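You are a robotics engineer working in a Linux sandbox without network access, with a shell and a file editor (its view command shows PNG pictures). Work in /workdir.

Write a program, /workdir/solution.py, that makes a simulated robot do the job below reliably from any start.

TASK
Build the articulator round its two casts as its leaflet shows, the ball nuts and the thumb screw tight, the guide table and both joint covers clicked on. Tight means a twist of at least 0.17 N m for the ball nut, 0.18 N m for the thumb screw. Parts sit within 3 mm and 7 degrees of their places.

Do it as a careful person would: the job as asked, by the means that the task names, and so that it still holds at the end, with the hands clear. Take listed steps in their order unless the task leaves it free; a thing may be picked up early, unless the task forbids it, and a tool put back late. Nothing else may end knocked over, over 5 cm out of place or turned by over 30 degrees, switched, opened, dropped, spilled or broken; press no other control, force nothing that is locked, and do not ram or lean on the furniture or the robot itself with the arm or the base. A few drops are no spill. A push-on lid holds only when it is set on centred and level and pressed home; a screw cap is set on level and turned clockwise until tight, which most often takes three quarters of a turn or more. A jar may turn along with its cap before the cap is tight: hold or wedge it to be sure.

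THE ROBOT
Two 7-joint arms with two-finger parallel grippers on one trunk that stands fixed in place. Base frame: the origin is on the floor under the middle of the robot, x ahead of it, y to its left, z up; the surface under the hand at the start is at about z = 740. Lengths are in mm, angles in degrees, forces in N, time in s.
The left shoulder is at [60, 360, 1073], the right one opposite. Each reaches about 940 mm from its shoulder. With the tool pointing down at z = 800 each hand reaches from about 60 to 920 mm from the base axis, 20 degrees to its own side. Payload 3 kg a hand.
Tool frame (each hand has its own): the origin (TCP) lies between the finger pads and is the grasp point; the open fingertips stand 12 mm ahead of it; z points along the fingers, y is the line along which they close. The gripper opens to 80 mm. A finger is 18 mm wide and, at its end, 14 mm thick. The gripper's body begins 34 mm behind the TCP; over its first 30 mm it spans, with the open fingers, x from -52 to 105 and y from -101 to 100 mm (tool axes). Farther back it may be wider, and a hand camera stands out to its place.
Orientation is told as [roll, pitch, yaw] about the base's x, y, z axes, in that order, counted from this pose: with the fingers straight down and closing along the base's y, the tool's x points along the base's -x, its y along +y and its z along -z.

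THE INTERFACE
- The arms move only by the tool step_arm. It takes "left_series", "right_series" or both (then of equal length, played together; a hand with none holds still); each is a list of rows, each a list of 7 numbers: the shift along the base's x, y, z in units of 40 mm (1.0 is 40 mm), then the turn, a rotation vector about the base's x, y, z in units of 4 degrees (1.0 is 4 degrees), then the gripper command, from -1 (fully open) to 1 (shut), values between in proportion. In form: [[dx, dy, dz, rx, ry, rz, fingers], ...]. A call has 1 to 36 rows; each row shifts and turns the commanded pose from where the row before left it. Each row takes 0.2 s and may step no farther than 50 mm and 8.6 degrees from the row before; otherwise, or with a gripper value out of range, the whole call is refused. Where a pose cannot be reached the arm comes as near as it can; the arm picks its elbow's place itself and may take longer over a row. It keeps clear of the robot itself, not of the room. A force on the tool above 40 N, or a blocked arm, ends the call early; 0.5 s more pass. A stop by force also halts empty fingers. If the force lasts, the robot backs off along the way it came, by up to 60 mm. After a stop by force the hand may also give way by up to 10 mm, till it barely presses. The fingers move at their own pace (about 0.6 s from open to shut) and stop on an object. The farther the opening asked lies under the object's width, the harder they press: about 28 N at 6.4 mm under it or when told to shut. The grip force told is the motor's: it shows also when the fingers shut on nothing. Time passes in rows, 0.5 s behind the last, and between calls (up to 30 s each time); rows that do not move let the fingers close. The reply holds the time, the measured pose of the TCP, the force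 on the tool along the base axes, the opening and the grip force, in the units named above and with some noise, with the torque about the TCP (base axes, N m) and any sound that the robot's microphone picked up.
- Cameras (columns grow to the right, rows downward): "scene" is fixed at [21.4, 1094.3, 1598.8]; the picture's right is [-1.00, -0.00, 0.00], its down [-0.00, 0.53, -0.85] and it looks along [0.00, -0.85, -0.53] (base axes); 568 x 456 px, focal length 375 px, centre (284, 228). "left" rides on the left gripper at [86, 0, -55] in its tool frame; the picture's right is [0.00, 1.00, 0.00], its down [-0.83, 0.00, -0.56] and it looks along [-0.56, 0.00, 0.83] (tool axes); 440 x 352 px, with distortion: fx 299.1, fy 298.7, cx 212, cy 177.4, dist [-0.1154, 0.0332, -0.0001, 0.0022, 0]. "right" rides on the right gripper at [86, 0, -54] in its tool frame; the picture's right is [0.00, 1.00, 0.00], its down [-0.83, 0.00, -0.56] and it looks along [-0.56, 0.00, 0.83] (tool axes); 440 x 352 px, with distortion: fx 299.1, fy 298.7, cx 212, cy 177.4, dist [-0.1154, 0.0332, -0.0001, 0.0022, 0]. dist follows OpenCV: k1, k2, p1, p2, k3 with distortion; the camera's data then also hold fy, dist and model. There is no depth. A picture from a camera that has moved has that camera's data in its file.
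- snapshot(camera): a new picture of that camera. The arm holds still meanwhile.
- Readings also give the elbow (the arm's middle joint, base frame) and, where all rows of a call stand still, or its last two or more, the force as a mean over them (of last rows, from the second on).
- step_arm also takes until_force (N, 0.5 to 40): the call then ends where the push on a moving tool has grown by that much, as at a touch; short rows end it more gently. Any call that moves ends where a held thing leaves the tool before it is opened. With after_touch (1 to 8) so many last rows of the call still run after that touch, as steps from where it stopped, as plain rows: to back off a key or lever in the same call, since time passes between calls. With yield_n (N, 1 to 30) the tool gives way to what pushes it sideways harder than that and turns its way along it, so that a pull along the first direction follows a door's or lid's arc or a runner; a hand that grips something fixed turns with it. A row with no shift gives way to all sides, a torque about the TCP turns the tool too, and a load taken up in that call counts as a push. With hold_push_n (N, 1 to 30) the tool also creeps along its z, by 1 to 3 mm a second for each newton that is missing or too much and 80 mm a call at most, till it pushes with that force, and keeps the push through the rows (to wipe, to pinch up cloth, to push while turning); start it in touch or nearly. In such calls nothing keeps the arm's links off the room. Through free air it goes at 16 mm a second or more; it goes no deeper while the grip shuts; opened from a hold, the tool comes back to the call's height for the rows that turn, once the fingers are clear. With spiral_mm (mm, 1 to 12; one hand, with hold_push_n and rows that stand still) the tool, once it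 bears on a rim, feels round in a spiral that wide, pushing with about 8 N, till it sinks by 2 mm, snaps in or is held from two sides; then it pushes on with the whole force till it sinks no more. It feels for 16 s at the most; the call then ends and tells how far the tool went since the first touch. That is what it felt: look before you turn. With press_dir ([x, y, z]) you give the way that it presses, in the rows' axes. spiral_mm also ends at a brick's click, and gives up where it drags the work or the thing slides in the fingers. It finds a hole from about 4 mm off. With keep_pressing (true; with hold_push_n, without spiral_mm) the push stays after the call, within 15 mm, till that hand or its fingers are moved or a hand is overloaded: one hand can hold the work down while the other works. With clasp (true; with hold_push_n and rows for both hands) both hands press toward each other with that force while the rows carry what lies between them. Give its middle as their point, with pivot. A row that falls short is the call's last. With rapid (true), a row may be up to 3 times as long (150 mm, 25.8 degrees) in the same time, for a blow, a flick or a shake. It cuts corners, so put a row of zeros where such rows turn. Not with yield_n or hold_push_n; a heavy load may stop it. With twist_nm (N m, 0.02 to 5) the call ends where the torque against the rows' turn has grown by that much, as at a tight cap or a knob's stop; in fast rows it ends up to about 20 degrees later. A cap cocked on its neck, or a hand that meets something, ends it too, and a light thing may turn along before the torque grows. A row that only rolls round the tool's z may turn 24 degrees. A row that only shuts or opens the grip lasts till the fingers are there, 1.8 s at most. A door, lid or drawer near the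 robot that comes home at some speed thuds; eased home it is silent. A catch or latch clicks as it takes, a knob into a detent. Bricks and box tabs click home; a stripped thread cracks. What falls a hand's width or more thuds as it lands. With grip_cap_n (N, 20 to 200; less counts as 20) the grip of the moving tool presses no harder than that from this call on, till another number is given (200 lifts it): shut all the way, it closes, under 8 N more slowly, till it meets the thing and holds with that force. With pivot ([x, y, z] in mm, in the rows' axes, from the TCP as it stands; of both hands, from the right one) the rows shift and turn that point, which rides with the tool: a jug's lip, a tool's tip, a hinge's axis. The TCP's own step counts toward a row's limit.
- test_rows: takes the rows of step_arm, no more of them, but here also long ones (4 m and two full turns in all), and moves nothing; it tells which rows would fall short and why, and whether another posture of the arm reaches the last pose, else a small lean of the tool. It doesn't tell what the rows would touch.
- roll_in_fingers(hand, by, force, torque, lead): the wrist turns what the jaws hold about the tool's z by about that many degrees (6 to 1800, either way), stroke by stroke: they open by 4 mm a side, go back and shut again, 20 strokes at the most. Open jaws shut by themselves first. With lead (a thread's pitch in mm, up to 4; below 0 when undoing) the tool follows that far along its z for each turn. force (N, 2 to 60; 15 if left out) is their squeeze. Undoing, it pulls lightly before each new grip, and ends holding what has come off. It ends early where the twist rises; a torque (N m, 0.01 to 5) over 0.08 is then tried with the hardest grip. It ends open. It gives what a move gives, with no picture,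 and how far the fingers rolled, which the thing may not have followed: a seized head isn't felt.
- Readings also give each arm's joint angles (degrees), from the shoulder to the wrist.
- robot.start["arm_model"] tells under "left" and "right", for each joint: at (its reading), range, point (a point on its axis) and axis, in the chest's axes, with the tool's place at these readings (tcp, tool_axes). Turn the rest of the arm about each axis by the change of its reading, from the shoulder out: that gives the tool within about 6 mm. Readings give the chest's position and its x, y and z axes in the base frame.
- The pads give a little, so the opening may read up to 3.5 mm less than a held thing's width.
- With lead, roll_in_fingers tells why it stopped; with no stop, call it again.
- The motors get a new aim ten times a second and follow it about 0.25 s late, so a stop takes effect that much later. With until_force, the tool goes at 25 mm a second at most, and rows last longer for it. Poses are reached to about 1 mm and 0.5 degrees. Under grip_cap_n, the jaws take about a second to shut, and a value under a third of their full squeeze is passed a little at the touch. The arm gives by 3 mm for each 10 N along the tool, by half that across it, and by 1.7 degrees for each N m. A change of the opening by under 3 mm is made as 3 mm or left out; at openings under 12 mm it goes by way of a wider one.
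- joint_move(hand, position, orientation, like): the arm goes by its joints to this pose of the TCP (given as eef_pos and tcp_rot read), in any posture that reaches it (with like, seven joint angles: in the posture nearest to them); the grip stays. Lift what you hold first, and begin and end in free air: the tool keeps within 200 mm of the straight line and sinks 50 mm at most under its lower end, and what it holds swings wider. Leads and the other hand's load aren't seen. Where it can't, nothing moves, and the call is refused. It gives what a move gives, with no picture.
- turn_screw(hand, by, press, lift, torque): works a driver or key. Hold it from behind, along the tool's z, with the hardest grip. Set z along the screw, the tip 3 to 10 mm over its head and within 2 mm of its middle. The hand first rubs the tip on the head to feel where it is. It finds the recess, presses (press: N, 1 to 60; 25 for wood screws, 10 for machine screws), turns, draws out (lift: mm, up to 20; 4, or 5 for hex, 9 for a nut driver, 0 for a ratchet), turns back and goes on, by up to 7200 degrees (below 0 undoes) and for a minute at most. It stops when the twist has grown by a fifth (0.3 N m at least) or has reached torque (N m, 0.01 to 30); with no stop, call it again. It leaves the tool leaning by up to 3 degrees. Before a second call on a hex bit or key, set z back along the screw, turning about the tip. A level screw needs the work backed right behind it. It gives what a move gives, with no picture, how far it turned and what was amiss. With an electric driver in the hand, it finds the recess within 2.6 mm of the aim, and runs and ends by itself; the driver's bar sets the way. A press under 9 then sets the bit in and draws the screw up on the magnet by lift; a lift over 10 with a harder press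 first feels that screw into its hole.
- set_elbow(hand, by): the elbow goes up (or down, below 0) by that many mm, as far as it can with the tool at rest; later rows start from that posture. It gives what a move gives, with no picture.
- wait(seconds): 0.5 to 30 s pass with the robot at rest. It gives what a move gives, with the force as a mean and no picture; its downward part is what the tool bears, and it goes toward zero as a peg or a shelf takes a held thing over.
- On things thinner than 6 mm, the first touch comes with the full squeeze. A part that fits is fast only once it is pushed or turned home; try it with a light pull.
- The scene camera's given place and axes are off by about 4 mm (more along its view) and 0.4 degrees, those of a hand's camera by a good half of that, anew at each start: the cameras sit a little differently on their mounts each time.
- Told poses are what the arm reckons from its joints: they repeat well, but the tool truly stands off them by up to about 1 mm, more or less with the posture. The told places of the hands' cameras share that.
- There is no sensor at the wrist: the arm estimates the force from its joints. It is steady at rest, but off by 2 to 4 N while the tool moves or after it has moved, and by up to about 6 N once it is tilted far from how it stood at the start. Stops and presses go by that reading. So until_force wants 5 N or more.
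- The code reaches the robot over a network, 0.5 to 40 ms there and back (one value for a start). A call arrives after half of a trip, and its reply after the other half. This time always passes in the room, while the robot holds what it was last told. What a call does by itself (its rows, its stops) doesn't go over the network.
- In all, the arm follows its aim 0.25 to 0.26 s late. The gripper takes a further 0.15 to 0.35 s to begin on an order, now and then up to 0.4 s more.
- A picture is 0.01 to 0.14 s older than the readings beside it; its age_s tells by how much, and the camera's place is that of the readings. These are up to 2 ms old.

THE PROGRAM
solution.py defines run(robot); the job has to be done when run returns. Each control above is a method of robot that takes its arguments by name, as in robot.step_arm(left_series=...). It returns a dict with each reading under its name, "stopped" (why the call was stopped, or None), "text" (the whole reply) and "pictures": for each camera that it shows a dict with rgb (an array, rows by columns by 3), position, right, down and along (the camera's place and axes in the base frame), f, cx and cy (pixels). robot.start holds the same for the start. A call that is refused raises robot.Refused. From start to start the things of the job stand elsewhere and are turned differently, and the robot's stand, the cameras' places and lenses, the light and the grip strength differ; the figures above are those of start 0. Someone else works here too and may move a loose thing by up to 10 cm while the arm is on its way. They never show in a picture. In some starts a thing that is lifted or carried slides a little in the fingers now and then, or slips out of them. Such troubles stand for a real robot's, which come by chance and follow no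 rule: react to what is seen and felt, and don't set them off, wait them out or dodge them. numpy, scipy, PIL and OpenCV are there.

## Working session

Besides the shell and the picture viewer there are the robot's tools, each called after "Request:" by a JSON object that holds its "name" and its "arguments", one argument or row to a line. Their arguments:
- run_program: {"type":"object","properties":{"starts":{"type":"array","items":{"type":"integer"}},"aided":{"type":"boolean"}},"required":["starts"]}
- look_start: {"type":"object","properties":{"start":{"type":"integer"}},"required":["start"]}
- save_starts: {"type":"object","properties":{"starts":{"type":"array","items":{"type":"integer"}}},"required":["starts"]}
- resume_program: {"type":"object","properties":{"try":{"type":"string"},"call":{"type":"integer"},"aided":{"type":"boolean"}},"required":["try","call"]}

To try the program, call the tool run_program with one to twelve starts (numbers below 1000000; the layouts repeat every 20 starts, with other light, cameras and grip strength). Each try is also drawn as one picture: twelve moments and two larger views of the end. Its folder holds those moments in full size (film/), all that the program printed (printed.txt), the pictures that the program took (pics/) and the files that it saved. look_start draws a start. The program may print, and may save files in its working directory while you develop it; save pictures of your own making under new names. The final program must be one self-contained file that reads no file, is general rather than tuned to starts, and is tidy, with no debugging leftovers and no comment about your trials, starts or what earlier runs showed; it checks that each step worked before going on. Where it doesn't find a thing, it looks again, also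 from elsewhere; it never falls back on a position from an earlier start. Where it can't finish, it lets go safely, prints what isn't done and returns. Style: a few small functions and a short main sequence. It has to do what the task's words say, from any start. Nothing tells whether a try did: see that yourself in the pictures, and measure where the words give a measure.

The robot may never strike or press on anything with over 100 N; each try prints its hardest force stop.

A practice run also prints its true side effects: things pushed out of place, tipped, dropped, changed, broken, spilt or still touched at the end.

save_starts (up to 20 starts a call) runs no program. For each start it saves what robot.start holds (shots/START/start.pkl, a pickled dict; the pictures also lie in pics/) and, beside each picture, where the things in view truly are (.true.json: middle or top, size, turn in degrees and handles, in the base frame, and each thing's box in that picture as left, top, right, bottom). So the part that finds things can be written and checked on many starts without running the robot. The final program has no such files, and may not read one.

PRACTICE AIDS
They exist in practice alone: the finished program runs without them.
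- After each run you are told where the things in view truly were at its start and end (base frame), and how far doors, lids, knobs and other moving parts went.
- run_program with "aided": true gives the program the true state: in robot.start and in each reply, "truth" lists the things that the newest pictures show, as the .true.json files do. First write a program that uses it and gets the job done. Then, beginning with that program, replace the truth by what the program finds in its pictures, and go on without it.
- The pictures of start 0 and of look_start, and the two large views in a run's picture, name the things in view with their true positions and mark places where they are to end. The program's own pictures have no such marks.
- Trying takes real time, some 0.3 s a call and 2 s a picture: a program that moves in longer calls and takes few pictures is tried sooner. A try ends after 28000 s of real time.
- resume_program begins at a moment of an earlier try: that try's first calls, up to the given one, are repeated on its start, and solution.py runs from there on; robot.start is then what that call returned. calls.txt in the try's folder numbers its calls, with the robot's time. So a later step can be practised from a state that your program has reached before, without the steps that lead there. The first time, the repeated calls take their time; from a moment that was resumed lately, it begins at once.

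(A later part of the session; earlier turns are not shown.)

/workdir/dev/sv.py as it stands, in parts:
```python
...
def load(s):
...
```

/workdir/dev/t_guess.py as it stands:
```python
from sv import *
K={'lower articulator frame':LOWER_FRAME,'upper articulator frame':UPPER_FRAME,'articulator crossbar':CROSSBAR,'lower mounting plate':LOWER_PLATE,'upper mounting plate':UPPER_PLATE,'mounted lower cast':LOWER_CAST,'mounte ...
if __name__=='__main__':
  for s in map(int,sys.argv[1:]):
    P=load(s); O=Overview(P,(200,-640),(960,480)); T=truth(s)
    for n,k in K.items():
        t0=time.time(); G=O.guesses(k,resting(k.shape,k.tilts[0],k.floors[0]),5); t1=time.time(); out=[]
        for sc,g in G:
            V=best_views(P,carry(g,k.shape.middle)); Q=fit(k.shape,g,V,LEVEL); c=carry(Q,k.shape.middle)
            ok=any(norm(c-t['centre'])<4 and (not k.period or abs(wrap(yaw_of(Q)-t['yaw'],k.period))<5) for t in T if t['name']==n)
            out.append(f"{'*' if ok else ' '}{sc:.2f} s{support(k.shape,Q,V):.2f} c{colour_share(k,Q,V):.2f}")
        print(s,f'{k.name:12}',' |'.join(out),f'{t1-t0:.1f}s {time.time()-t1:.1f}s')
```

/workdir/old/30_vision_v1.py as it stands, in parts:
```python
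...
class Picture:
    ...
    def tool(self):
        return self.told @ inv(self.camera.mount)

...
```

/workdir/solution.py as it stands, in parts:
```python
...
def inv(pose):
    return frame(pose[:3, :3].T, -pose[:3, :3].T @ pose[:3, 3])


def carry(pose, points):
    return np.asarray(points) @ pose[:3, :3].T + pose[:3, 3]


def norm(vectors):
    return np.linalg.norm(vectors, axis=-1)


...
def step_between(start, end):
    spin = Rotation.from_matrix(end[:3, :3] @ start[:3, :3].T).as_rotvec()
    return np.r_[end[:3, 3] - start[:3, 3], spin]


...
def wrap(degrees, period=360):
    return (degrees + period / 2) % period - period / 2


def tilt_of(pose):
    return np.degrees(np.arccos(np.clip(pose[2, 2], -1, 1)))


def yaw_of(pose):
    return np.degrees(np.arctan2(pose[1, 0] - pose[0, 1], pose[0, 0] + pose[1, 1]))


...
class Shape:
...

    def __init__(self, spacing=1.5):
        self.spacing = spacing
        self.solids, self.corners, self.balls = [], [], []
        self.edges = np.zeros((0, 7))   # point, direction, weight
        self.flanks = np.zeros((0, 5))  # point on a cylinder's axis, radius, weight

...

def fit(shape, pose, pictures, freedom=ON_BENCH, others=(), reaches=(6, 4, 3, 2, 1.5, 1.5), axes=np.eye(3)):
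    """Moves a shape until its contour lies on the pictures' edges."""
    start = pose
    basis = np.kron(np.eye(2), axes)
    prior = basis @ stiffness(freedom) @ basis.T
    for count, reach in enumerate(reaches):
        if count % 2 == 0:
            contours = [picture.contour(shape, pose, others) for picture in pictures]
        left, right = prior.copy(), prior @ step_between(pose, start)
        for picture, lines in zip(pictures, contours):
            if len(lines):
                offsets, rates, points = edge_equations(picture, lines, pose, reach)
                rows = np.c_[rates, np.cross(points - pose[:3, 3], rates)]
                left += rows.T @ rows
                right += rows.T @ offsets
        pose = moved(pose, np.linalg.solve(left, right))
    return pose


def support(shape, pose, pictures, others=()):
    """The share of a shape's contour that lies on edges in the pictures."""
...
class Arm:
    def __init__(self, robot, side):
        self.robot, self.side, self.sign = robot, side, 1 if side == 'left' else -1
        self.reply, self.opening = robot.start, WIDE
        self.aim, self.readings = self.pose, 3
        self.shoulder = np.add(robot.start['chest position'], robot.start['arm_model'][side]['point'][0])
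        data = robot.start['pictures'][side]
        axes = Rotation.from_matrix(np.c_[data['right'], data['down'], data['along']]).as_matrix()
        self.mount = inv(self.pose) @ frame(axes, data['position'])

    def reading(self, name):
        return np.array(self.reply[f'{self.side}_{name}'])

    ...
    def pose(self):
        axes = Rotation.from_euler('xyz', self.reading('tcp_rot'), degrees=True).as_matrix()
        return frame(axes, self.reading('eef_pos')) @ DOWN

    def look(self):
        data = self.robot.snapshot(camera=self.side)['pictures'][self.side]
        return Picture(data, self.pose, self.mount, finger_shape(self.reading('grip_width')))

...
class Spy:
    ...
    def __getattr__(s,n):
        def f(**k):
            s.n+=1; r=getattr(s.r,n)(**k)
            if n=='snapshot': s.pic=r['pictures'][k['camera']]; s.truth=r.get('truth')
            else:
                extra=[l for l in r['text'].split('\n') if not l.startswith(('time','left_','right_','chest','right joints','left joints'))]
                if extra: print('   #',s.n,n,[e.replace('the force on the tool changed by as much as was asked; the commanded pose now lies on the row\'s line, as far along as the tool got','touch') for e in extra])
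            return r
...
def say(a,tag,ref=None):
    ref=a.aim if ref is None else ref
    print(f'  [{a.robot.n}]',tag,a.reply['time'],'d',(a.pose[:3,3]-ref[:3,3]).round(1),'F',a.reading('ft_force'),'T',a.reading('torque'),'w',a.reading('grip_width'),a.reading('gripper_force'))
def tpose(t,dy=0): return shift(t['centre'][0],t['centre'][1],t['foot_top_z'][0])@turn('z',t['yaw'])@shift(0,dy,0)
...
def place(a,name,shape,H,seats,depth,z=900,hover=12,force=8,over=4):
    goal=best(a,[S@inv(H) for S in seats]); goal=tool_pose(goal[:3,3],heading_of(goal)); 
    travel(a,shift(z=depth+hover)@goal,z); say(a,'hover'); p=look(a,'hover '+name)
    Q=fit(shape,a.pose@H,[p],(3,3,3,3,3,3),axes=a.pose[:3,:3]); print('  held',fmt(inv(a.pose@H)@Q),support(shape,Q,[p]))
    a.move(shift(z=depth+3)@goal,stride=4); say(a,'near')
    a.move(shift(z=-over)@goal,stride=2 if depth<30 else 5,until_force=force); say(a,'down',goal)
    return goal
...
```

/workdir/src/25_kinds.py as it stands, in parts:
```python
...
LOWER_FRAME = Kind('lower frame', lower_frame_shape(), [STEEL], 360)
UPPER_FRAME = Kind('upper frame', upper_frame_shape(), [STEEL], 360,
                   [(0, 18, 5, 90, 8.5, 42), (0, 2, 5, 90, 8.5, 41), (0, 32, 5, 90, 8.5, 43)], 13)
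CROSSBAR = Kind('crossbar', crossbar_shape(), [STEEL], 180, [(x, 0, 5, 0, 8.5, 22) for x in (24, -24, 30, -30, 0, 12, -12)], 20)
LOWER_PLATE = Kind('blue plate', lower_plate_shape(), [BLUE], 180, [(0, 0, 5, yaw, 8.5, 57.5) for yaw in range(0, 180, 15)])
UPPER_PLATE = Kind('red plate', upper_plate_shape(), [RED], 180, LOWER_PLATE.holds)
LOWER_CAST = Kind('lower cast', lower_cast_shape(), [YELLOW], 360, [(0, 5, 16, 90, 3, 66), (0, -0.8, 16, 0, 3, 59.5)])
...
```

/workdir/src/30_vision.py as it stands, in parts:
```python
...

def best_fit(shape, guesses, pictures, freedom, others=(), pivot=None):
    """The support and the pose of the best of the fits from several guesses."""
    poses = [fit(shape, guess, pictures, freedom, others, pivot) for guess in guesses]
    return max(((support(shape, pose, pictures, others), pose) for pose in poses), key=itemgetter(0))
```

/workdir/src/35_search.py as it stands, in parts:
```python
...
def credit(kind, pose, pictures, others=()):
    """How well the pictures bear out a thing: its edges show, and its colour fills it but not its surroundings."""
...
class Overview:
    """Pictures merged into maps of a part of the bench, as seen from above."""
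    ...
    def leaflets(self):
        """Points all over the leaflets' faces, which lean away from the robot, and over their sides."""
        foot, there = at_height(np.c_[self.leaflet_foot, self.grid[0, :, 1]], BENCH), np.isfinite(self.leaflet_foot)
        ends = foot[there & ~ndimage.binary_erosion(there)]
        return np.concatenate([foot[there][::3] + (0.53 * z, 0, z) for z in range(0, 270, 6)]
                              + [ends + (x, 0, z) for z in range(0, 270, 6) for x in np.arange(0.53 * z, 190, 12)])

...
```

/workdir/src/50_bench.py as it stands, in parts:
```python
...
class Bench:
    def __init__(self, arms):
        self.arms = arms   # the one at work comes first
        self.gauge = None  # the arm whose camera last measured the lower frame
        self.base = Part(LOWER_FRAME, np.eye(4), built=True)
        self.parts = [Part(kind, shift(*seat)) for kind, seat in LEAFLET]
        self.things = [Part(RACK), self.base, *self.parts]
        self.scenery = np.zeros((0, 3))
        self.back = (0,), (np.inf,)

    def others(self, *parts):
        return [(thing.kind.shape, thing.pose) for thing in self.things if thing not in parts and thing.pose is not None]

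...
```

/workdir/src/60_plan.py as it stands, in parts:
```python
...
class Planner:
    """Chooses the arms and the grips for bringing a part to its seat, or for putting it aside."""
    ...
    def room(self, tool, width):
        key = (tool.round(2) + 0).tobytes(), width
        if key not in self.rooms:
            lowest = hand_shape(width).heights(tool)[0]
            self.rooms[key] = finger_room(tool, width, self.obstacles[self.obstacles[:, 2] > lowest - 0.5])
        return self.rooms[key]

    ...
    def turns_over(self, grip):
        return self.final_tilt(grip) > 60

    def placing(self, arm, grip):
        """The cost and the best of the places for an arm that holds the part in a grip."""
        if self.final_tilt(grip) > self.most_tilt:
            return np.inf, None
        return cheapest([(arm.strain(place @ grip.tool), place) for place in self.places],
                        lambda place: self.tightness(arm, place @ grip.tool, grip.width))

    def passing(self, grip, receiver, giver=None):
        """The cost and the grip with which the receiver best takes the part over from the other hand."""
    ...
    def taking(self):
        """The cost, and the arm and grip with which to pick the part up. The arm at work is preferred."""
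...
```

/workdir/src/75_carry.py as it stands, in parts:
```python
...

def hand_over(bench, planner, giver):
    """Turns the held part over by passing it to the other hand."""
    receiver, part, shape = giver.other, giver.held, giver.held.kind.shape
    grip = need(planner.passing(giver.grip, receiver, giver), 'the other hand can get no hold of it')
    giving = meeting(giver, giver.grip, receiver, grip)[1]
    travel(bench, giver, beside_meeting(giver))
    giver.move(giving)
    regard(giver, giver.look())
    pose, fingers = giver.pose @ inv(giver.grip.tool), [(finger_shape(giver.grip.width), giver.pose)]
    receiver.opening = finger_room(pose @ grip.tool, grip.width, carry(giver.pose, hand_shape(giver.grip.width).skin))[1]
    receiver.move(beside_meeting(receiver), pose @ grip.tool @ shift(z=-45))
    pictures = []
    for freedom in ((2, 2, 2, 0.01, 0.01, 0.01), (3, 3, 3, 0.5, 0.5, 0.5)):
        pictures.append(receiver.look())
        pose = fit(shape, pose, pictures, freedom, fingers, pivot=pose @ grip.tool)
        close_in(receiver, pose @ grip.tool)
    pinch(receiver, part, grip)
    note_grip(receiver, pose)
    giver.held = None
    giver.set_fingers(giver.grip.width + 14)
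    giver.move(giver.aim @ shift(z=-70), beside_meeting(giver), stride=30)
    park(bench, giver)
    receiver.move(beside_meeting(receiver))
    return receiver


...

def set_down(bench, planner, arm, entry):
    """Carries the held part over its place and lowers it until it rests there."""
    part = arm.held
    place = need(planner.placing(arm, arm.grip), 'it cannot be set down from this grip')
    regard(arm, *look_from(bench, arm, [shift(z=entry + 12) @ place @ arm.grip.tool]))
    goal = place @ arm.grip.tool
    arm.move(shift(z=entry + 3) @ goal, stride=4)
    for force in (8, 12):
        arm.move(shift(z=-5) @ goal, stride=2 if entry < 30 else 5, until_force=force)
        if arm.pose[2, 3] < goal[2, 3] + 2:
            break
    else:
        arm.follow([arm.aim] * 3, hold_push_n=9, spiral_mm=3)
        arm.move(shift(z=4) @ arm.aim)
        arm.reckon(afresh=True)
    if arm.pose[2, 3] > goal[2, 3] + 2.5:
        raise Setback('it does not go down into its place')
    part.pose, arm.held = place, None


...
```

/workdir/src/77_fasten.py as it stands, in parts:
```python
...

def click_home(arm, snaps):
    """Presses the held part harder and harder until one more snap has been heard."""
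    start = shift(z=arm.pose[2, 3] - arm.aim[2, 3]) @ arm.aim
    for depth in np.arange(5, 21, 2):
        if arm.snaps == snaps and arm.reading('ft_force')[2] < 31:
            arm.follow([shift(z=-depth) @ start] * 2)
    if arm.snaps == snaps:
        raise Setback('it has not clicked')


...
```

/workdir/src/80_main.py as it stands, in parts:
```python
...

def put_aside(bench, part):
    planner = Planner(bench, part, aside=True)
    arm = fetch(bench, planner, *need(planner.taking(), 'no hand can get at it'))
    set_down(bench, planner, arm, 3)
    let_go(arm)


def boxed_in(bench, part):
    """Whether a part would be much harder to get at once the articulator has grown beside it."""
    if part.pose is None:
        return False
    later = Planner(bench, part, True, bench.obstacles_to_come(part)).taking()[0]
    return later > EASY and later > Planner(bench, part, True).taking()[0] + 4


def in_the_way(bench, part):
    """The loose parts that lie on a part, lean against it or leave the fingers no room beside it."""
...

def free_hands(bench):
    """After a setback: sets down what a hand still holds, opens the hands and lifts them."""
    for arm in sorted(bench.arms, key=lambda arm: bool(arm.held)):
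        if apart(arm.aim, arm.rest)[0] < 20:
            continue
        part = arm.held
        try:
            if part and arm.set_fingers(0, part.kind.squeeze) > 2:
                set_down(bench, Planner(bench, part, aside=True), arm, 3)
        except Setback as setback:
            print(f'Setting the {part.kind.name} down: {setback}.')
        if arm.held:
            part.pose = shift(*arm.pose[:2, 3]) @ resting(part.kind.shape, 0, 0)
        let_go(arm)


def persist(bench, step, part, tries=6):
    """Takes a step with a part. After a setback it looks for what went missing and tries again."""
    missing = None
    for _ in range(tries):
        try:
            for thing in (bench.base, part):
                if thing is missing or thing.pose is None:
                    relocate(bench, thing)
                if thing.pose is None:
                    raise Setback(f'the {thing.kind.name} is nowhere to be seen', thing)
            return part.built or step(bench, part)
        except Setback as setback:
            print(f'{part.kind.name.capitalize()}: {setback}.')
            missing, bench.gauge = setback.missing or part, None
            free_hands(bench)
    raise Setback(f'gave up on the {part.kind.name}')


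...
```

```bash
cd /workdir && df -h . | tail -1; ls runs/028_start4/pics | head -4; cat > dev/hooks.py <<'E'


# ================================================================ DEV HOOKS (logging only)
import pickle, time, builtins, base64, zlib, traceback
np.set_printoptions(suppress=True, linewidth=250, precision=1)
TRUE = {'lower frame':'lower articulator frame','upper frame':'upper articulator frame','crossbar':'articulator crossbar','blue plate':'lower mounting plate','red plate':'upper mounting plate','lower cast':'mounted lower cast','upper cast':'mounted upper cast','wax bite':'wax bite record','guide table':'incisal guide table','pillar':'articulator pillar'}
class D: n = 0; t = 0; truth = []; pics = 0; last = {}; bench = None; tag = []; t0 = time.time(); known = {}
def log(*a):
    with open('log.txt', 'a') as f: builtins.print(f'[{D.n} {D.t:.0f}s p{D.pics}]', *a, file=f)
def print(*a): log('!!', *a); builtins.print(*a)
def dump(name, x):
    with open(name, 'ab') as f: pickle.dump(x, f)
def fmt(P): return f'{P[:3,3]} yaw {yaw_of(P):.1f} tilt {tilt_of(P):.1f}'
def true_of(kind, pose):
    m = carry(pose, kind.shape.middle)
    t = min([t for t in D.truth if t['name'] == TRUE.get(kind.name, kind.name)], key=lambda t: norm(m - t['centre']), default=None)
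    return '' if not t else f"TRUE d{t['centre']-m} yaw {wrap(t['yaw']-yaw_of(pose),kind.period) if kind.period else 0:.0f} tilt {t['tilt']}"
class Spy:
    def __init__(s, r): s.r, s.start, s.Refused = r, r.start, r.Refused
    def __getattr__(s, name):
        def f(**k):
            r = getattr(s.r, name)(**k); D.n += 1; D.t = r.get('time', D.t)
            if name == 'snapshot': D.truth = r.get('truth') or []
            else:
                extra = [l.split(';')[0] for l in r['text'].split('\n') if not l.startswith(('time', 'left_', 'right_', 'chest', 'right joints', 'left joints')) and 'as much as was asked' not in l]
                if extra: log('   #', *extra)
            return r
        return f
def hook(owner, name, after=None, before=None):
    old = owner[name] if isinstance(owner, dict) else getattr(owner, name)
    def new(*a, **k):
        if before: before(*a, **k)
        D.tag.append(name)
        try: r = old(*a, **k)
        except Setback: 
            if name in ('recheck', 'verify', 'inspect', 'regard'): after(None, *a, **k)
            raise
        finally: D.tag.pop()
        D.last[name] = r
        if after: after(r, *a, **k)
        return r
    owner.__setitem__(name, new) if isinstance(owner, dict) else setattr(owner, name, new)
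def state():
    b = D.bench
    return dict(n=D.n, poses=[t.pose for t in b.things], built=[t.built for t in b.things], gauge=b.gauge and b.gauge.side,
                arms=[dict(side=a.side, aim=a.aim, mount=a.mount, opening=a.opening, held=a.held and b.things.index(a.held), grip=a.grip and vars(a.grip)) for a in b.arms])
def looked(p, arm):
    dump('looks.pkl', dict(i=D.pics, data={k: v for k, v in p.data.items() if k != 'rgb'}, side=arm.side, tool=p.tool, w=float(arm.reading('grip_width')), tag='/'.join(D.tag[-2:]), part=D.last.get('part'), truth=D.truth, state=state())); D.pics += 1
def begun(bench, step, part, *a):
    D.bench = bench; D.last['part'] = bench.things.index(part)
    dump('checks.pkl', dict(state(), scenery=bench.scenery.astype(np.float32), back=bench.back)); log('====', step and part.kind.name, f'real {time.time()-D.t0:.0f}')
G = globals()
hook(Arm, 'look', looked); hook(G, 'persist', None, begun)
for _n in ('credit', 'best_fit', 'support'): hook(G, _n)
for _n in ('relocate', 'put_aside', 'hand_over', 'free_hands'): hook(G, _n, None, lambda *a, n=_n: log(n))
hook(G, 'survey'); hook(Overview, 'find', lambda r, o, kind, *a: log('  find', kind.name, f'{r[0]:.2f}', r[0] and fmt(r[1])))
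hook(G, 'pick', lambda r, b, pl, arm, grip: log('  picked w', arm.reading('grip_width'), arm.reading('gripper_force'), 'off', fmt(inv(grip.tool) @ arm.grip.tool)),
     lambda b, pl, arm, grip: log('  pick', arm.side, 'lean', grip.lean, 'at', grip.tool[:3, 3], 'room %.1f %d' % pl.room(pl.part.pose @ grip.tool, grip.width)))
hook(G, 'recheck', lambda r, b, part, P: log(f'  recheck{len(P)} c{D.last["credit"]:.2f}', fmt(part.pose), true_of(part.kind, part.pose)))
def regarded(r, arm, p):
    m, seen = D.last['best_fit']; d = step_between(np.eye(4), inv(p.tool) @ seen @ D.g.tool)
    log(f'  regard {m:.2f} was {support(arm.held.kind.shape, p.tool @ inv(D.g.tool), [p]):.2f} d', d[:3], np.degrees(d[3:]), 'ADOPTED' * (D.g is not arm.grip), 'w', arm.reading('grip_width'), true_of(arm.held.kind, p.tool @ inv(D.g.tool)))
hook(G, 'regard', regarded, lambda arm, p: setattr(D, 'g', arm.grip))
hook(G, 'set_down', lambda r, b, pl, arm, e: log('  down', arm.pose[:3, 3] - (pl.part.pose @ arm.grip.tool)[:3, 3], 'F', arm.reading('ft_force')))
hook(G, 'inspect', lambda r, b, arm, *a: log(f'  frame {arm.side} {D.last["best_fit"][0]:.2f}', fmt(b.base.pose), true_of(LOWER_FRAME, b.base.pose)))
def verified(r, b, part, P):
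    log(f'  verify c{credit(part.kind, part.pose, P, b.others(part)):.2f}', fmt(inv(b.base.pose @ part.seat) @ part.pose), true_of(part.kind, b.base.pose @ part.seat))
    T = {t['name']: t['yaw'] for t in D.truth}
    if T and part.kind in (UPPER_PLATE, NUT, UPPER_FRAME, SCREW, COVER): log('  stack yaws', [round(wrap(T[TRUE[k.name]] - yaw_of(b.base.pose), 180)) if TRUE[k.name] in T else None for k in (LOWER_PLATE, LOWER_CAST, WAX, UPPER_CAST, UPPER_PLATE)])
hook(G, 'verify', verified)
hook(G, 'click_home', lambda r, arm, s: log('  clicked F', arm.reading('ft_force')))
hook(Thread, 'advance', lambda r, t, *a, **k: D.turns.append(f'{t.turned:.0f}:{t.twists[-1]:.2f}' + 'S' * bool(r) + (f'(z{t.arm.pose[2,3]-t.place[2]:.1f} F{t.arm.reading("ft_force")[2]:.0f})' if len(D.turns) % 5 == 0 or t.tight else '')))
hook(Thread, 'regrip', lambda r, t: D.turns.append('R'))
hook(Thread, 'tighten', lambda r, *a: log('  thread', *D.turns), lambda *a: setattr(D, 'turns', []))
_run = run
def run(robot):
    spy = Spy(robot)
    if RESUME:
        S = pickle.loads(zlib.decompress(base64.b64decode(RESUME))); D.n = S['n']
        robot.start.update(arm_model=S['arm_model'], pictures=S['pictures'])
        def restore(r, b, arms):
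            b.scenery, b.back = S['scenery'].astype(float), S['back']; by = {a.side: a for a in arms}; b.arms = [by[a['side']] for a in S['arms']]; b.gauge = by.get(S['gauge'])
            for t, p, k in zip(b.things, S['poses'], S['built']): t.pose, t.built = p, k
            for a, s in zip(b.arms, S['arms']): a.aim, a.mount, a.opening = s['aim'], s['mount'], s['opening']
            b.parts = b.parts[:S['stop']] if S['stop'] else b.parts
        hook(Bench, '__init__', restore)
        if any(S['built'][2:]): G['boxed_in'] = lambda *a: False
    try: _run(spy)
    except Exception: print(traceback.format_exc()[-700:])
    log('end', f'real {time.time()-D.t0:.0f}')
E
cat > dev/build.py <<'E'
"""build.py            dev build;  build.py final;  build.py RUN_DIR CALL [STOP]   dev build resuming at a checkpoint"""
import sys,glob,pickle,base64,zlib
def records(path):
    with open(path,'rb') as f:
        while True:
            try: yield pickle.load(f)
            except EOFError: return
if __name__=='__main__':
    s=''.join(open(f).read() for f in sorted(glob.glob('/workdir/src/*.py'))); a=sys.argv[1:]; R=None
    if len(a)>1:
        S=[c for c in records(f'/workdir/runs/{a[0]}/checks.pkl') if c['n']==int(a[1])][0]; st=pickle.load(open('/workdir/shots/0/start.pkl','rb'))
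        S.update(arm_model=st['arm_model'],pictures={h:{k:v for k,v in st['pictures'][h].items() if k!='rgb'} for h in ('left','right')},stop=int(a[2]) if a[2:] else 0)
        R=base64.b64encode(zlib.compress(pickle.dumps(S))).decode()
    if a!=['final']: s+=open('/workdir/dev/hooks.py').read()+f'RESUME = {R!r}\n'
    compile(s,'solution.py','exec'); exec(s,{'__name__':'builtins'}); open('/workdir/solution.py','w').write(s); print(len(s.split('\n')),'lines')
E
python3 dev/build.py
cat > dev/t_plan.py <<'E'
from t_guess import *
class R: start=pickle.load(open('/workdir/shots/0/start.pkl','rb'))
def arms():
    a,b=Arm(R,'right'),Arm(R,'left'); a.other,b.other=b,a; return [a,b]
def world(s):
    B=Bench(arms()); P,B.scenery,B.back=pickle.load(open(f'/workdir/dev/worlds/{s}.pkl','rb'))
    for t,p in zip(B.things,P): t.pose=p
    O=Overview([],(200,-768),(1000,768)); O.leaflet_foot=B.back[1]; B.scenery=np.r_[B.scenery[B.scenery[:,2]<775],O.leaflets()]
    return B
def go(B,part,aside):
    t0=time.time(); pl=Planner(B,part,aside); c,r=pl.taking()
    if not r: out.append(f'{part.kind.name}:NONE'); return False
    a,g=r; m=pl.room(part.pose@g.tool,g.width)[0]; s=f'{a.side[0]}'+(f' lean{g.lean}' if g.lean else '')+(f' m{m:.1f}' if m<4 else '')
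    if pl.turns_over(g): c,o=pl.passing(g,a.other,a); s+=f' >c{c:.0f}'; a,g=a.other,o
    c,p=pl.placing(a,g); B.arms=[a,a.other]; part.pose=p
    if len(s)>1 or aside: out.append(f'{part.kind.name}:'+s+(f' ->{p[:2,3]}' if aside else ''))
    return True
if __name__=='__main__':
  for s in map(int,sys.argv[1:]):
    B=world(s); out=[]; t0=time.time()
    for part in B.parts:
        if boxed_in(B,part): out.append('BOXED'); go(B,part,True)
    for part in B.parts:
        for o in in_the_way(B,part): out.append('WAY'); go(B,o,True)
        if not go(B,part,False): go(B,part,True); go(B,part,False)
        part.built=True
    print(s,f'{time.time()-t0:.0f}s',' | '.join(out),flush=True)
E
cd dev; export OMP_NUM_THREADS=1; (timeout 560 python3 t_plan.py 40 41 43 44 45 47 50 52 53 54 > /tmp/p1.txt 2>&1 &); timeout 560 python3 t_plan.py 58 59 2 6 8 9 11 15 16 17 > /tmp/p2.txt; sleep 30; cat /tmp/p1.txt /tmp/p2.txt
```

```text
/dev/vda        252G  2.6G   79G   4% /
393_right.json
393_right.png
394_left.json
394_left.png
1630 lines
40 16s crossbar:r m3.5 | thumb screw:NONE | thumb screw:l lean65 >c2 ->[575.   0.] | thumb screw:r lean180 >c0
41 16s thumb screw:r lean-135 >c0
43 13s BOXED | joint cover:r ->[440.   0.] | guide table:r m3.5 | thumb screw:r lean180 >c0
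44 10s thumb screw:l lean180 m3.0 >c0
45 9s guide table:r lean-10 | crossbar:l lean-10 | thumb screw:l lean180 >c0
47 25s WAY | thumb screw:l lean180 ->[545. 315.] | thumb screw:l lean180 >c0
50 11s WAY | thumb screw:l lean90 >c2 ->[425.   0.] | thumb screw:r lean180 >c0
52 9s thumb screw:r lean180 >c1
53 10s wax bite:r lean10 | pillar:r lean-5 | thumb screw:r lean180 >c0
54 25s BOXED | ball nut:r lean-5 ->[425. -75.] | pillar:r lean-5 | ball nut:l lean-5 | WAY | thumb screw:l lean135 m2.1 ->[575. 300.] | thumb screw:l lean180 >c0 | joint cover:l lean-10
58 15s lower cast:r lean5 | ball nut:r m3.6 | ball nut:l lean-5 | thumb screw:r lean180 >c1 | joint cover:l lean-10
59 13s crossbar:l lean-20 | ball nut:NONE | ball nut:l lean-10 ->[575. 150.] | thumb screw:r lean165 >c1
2 20s BOXED | joint cover:r ->[500. 210.] | WAY | upper frame:l ->[410. 375.] | thumb screw:r lean180 >c0
6 9s thumb screw:r lean180 >c0
8 12s thumb screw:r lean180 >c0 | joint cover:l lean-5
9 13s BOXED | thumb screw:r lean180 ->[380. 165.] | thumb screw:r lean180 >c1
11 10s WAY | thumb screw:r lean180 ->[ 575. -225.] | thumb screw:r lean180 >c0
15 10s crossbar:l lean-5 | thumb screw:r lean180 >c1
16 10s thumb screw:r lean180 >c1
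17 14s BOXED | joint cover:r ->[545. 165.] | thumb screw:r lean180 >c1
```

Request:
{"name": "run_program", "arguments": {
  "starts": [4,24,6,16],
  "aided": true
}}

```text
start 4: the program ran to its end; ended at 1128 s after 611 calls; force stops 0; side effects: none; picture: runs/030_start4/film.png
truly, at the start (base frame, mm): lower articulator frame middle [581.0, -52.0, 791.0], turned -94.0 degrees; articulator pillar middle [680.0, -227.0, 799.0], turned -94.0 degrees; articulator pillar middle [677.0, -277.0, 799.0], turned -94.0 degrees; articulator crossbar middle [661.0, 125.0, 745.0], turned -87.0 degrees; lower mounting plate middle [727.0, -106.0, 747.0], turned -133.0 degrees; mounted lower cast middle [585.0, -194.0, 757.0], turned -74.0 degrees; wax bite record middle [430.0, 10.0, 744.0], turned 138.0 degrees; mounted upper cast middle [571.0, -293.0, 759.0], turned -97.0 degrees; upper mounting plate middle [481.0, -297.0, 745.0], turned -141.0 degrees; upper articulator frame middle [541.0, 161.0, 745.0], turned -90.0 degrees; incisal pin middle [673.0, -325.0, 804.0], turned -94.0 degrees; ball nut middle [281.0, 144.0, 752.0], turned 43.0 degrees; ball nut middle [437.0, -89.0, 752.0], turned -42.0 degrees; incisal guide table middle [692.0, 188.0, 749.0], turned -126.0 degrees; thumb screw middle [768.0, 130.0, 758.0], turned -33.0 degrees; joint cover middle [403.0, 123.0, 747.0], turned 119.0 degrees
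truly, at the end (base frame, mm): lower articulator frame middle [564.0, 3.0, 791.0], turned -131.0 degrees; articulator pillar middle [651.0, -1.0, 790.0], turned -112.0 degrees; articulator pillar middle [578.0, -83.0, 790.0], turned -81.0 degrees; articulator crossbar middle [615.0, -42.0, 828.0], turned -132.0 degrees; lower mounting plate middle [570.0, -3.0, 764.0], turned -132.0 degrees; mounted lower cast middle [570.0, -2.0, 783.0], turned -133.0 degrees; wax bite record middle [569.0, -1.0, 801.0], turned -134.0 degrees; mounted upper cast middle [569.0, -2.0, 821.0], turned -131.0 degrees; upper mounting plate middle [570.0, -3.0, 840.0], turned -131.0 degrees; upper articulator frame middle [541.0, 161.0, 745.0], turned -90.0 degrees; incisal pin middle [673.0, -325.0, 804.0], turned -94.0 degrees; ball nut middle [651.0, -1.0, 845.0], turned -125.0 degrees; incisal guide table middle [516.0, 45.0, 758.0], turned -153.0 degrees; thumb screw middle [768.0, 130.0, 758.0], turned -33.0 degrees; joint cover middle [403.0, 123.0, 747.0], turned 119.0 degrees; joint cover middle [477.0, -161.0, 747.0], turned 93.0 degrees
Ball nut: the lower frame is not where it stood.
Ball nut: the fingers lost it while screwing.
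Ball nut: the ball nut is nowhere to be seen.
Ball nut: the ball nut is nowhere to be seen.
Ball nut: the ball nut is nowhere to be seen.
Ball nut: the ball nut is nowhere to be seen.
Ball nut: the ball nut is nowhere to be seen.
Stopped: gave up on the ball nut.
Not done: ball nut, upper frame, incisal pin, thumb screw, joint cover, joint cover.

start 24: the program ran to its end; ended at 325 s after 165 calls; force stops 0; side effects: none; picture: runs/030_start24/film.png
truly, at the start (base frame, mm): lower articulator frame middle [581.0, -52.0, 791.0], turned -94.0 degrees; articulator pillar middle [680.0, -227.0, 799.0], turned -94.0 degrees; articulator pillar middle [677.0, -277.0, 799.0], turned -94.0 degrees; articulator crossbar middle [661.0, 125.0, 745.0], turned -87.0 degrees; lower mounting plate middle [727.0, -106.0, 747.0], turned -133.0 degrees; mounted lower cast middle [585.0, -195.0, 757.0], turned -74.0 degrees; wax bite record middle [430.0, 10.0, 744.0], turned 138.0 degrees; mounted upper cast middle [571.0, -293.0, 759.0], turned -97.0 degrees; upper articulator frame middle [541.0, 161.0, 745.0], turned -90.0 degrees; incisal pin middle [673.0, -325.0, 804.0], turned -94.0 degrees; incisal guide table middle [692.0, 188.0, 749.0], turned -126.0 degrees; thumb screw middle [769.0, 130.0, 758.0], turned -33.0 degrees; numbered cast base middle [690.0, 340.0, 757.0], turned -90.0 degrees; pillar rack middle [677.0, -277.0, 763.0], turned -94.0 degrees; bridge mould middle [582.0, -400.0, 753.0], turned -90.0 degrees; molar die middle [650.0, 472.0, 760.0], turned -90.0 degrees
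truly, at the end (base frame, mm): lower articulator frame middle [581.0, -52.0, 791.0], turned -94.0 degrees; articulator pillar middle [680.0, -227.0, 799.0], turned -94.0 degrees; articulator pillar middle [677.0, -277.0, 799.0], turned -94.0 degrees; articulator crossbar middle [661.0, 125.0, 745.0], turned -87.0 degrees; lower mounting plate middle [589.0, -52.0, 764.0], turned -94.0 degrees; mounted lower cast middle [585.0, -195.0, 757.0], turned -74.0 degrees; mounted upper cast middle [571.0, -293.0, 759.0], turned -97.0 degrees; upper mounting plate middle [481.0, -297.0, 745.0], turned -141.0 degrees; upper articulator frame middle [541.0, 161.0, 745.0], turned -90.0 degrees; incisal pin middle [673.0, -325.0, 804.0], turned -94.0 degrees; ball nut middle [281.0, 144.0, 752.0], turned 43.0 degrees; incisal guide table middle [745.0, 243.0, 755.0], turned 166.0 degrees; thumb screw middle [547.0, 314.0, 758.0], turned -73.0 degrees; screw rack middle [730.0, 60.0, 753.0], turned -90.0 degrees; numbered cast base middle [690.0, 340.0, 757.0], turned -90.0 degrees; articulator leaflet middle [881.0, -40.0, 873.0], turned -90.0 degrees
Guide table: the guide table is not where it lay.
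Guide table: the fingers missed it.
Guide table: no hand can get at it.
Guide table: no hand can get at it.
Guide table: no hand can get at it.
Guide table: a place was out of reach.
Stopped: gave up on the guide table.
Not done: guide table, lower cast, wax bite, upper cast, red plate, pillar, pillar, crossbar, ball nut, ball nut, upper frame, incisal pin, thumb screw, joint cover, joint cover.

start 6: the program ran to its end; ended at 1731 s after 1315 calls; force stops 0; side effects: none; picture: runs/030_start6/film.png
truly, at the start (base frame, mm): lower articulator frame middle [573.0, -103.0, 791.0], turned -92.0 degrees; articulator pillar middle [721.0, -284.0, 799.0], turned -80.0 degrees; articulator pillar middle [730.0, -334.0, 799.0], turned -80.0 degrees; articulator crossbar middle [659.0, 149.0, 745.0], turned -93.0 degrees; lower mounting plate middle [446.0, -314.0, 747.0], turned 145.0 degrees; mounted lower cast middle [634.0, -233.0, 757.0], turned -93.0 degrees; wax bite record middle [724.0, -184.0, 744.0], turned -80.0 degrees; mounted upper cast middle [584.0, -327.0, 759.0], turned -78.0 degrees; upper mounting plate middle [373.0, -162.0, 745.0], turned -83.0 degrees; upper articulator frame middle [537.0, 79.0, 745.0], turned 86.0 degrees; incisal pin middle [738.0, -382.0, 804.0], turned -80.0 degrees; ball nut middle [408.0, -29.0, 752.0], turned -48.0 degrees; incisal guide table middle [645.0, 22.0, 749.0], turned -105.0 degrees; thumb screw middle [722.0, -116.0, 758.0], turned -81.0 degrees; joint cover middle [724.0, 152.0, 747.0], turned -159.0 degrees; joint cover middle [417.0, 39.0, 747.0], turned 138.0 degrees
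truly, at the end (base frame, mm): lower articulator frame middle [563.0, -9.0, 791.0], turned -158.0 degrees; articulator pillar middle [537.0, -92.0, 790.0], turned -92.0 degrees; articulator pillar middle [639.0, -51.0, 790.0], turned -134.0 degrees; articulator crossbar middle [588.0, -71.0, 828.0], turned -158.0 degrees; lower mounting plate middle [566.0, -16.0, 764.0], turned 21.0 degrees; mounted lower cast middle [566.0, -16.0, 783.0], turned -159.0 degrees; wax bite record middle [566.0, -16.0, 801.0], turned -158.0 degrees; mounted upper cast middle [566.0, -18.0, 821.0], turned -158.0 degrees; upper mounting plate middle [567.0, -18.0, 840.0], turned -159.0 degrees; upper articulator frame middle [539.0, 93.0, 745.0], turned 93.0 degrees; incisal pin middle [738.0, -382.0, 804.0], turned -80.0 degrees; ball nut middle [408.0, -29.0, 752.0], turned -48.0 degrees; ball nut middle [639.0, -51.0, 845.0], turned 124.0 degrees; incisal guide table middle [539.0, 51.0, 758.0], turned 117.0 degrees; thumb screw middle [722.0, -116.0, 758.0], turned -81.0 degrees; joint cover middle [724.0, 152.0, 747.0], turned -159.0 degrees
Ball nut: it does not get tight.
Ball nut: the lower frame is not where it stood.
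Ball nut: the lower frame is not where it stood.
Ball nut: the lower frame is not where it stood.
Ball nut: the lower frame is not where it stood.
Ball nut: the lower frame is not where it stood.
Stopped: gave up on the ball nut.
Not done: ball nut, ball nut, upper frame, incisal pin, thumb screw, joint cover, joint cover.

start 16: the program ran to its end; ended at 1185 s after 766 calls; force stops 0; side effects: none; picture: runs/030_start16/film.png
truly, at the start (base frame, mm): lower articulator frame middle [608.0, -165.0, 791.0], turned -89.0 degrees; articulator pillar middle [718.0, -387.0, 799.0], turned -91.0 degrees; articulator pillar middle [717.0, -437.0, 799.0], turned -91.0 degrees; articulator crossbar middle [670.0, -5.0, 745.0], turned -90.0 degrees; lower mounting plate middle [372.0, -296.0, 747.0], turned 125.0 degrees; mounted lower cast middle [562.0, -331.0, 757.0], turned -91.0 degrees; wax bite record middle [731.0, -311.0, 744.0], turned -89.0 degrees; mounted upper cast middle [393.0, -191.0, 759.0], turned 149.0 degrees; upper mounting plate middle [483.0, -447.0, 745.0], turned -23.0 degrees; upper articulator frame middle [548.0, -10.0, 745.0], turned -90.0 degrees; incisal pin middle [715.0, -486.0, 804.0], turned -91.0 degrees; ball nut middle [722.0, 45.0, 752.0], turned 15.0 degrees; ball nut middle [470.0, -226.0, 752.0], turned -99.0 degrees; incisal guide table middle [658.0, -333.0, 749.0], turned 133.0 degrees; thumb screw middle [631.0, -450.0, 758.0], turned -51.0 degrees; joint cover middle [384.0, 8.0, 747.0], turned 138.0 degrees
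truly, at the end (base frame, mm): lower articulator frame middle [607.0, -165.0, 791.0], turned -90.0 degrees; articulator pillar middle [675.0, -110.0, 790.0], turned -76.0 degrees; articulator pillar middle [674.0, -220.0, 790.0], turned -49.0 degrees; articulator crossbar middle [675.0, -165.0, 828.0], turned -90.0 degrees; lower mounting plate middle [615.0, -165.0, 764.0], turned 89.0 degrees; mounted lower cast middle [615.0, -165.0, 783.0], turned -92.0 degrees; wax bite record middle [614.0, -165.0, 801.0], turned -93.0 degrees; mounted upper cast middle [615.0, -165.0, 821.0], turned -94.0 degrees; upper mounting plate middle [616.0, -165.0, 840.0], turned 84.0 degrees; upper articulator frame middle [608.0, -165.0, 849.0], turned -90.0 degrees; incisal pin middle [543.0, -165.0, 827.0], turned -88.0 degrees; ball nut middle [675.0, -220.0, 845.0], turned 52.0 degrees; ball nut middle [675.0, -110.0, 845.0], turned -114.0 degrees; incisal guide table middle [543.0, -164.0, 758.0], turned 92.0 degrees; thumb screw middle [616.0, -165.0, 854.0], turned 58.0 degrees; joint cover middle [674.0, -110.0, 862.0], turned 153.0 degrees
Blue plate: the blue plate is not where it lay.
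Incisal pin: it does not sit in its place.
The articulator is built.
```

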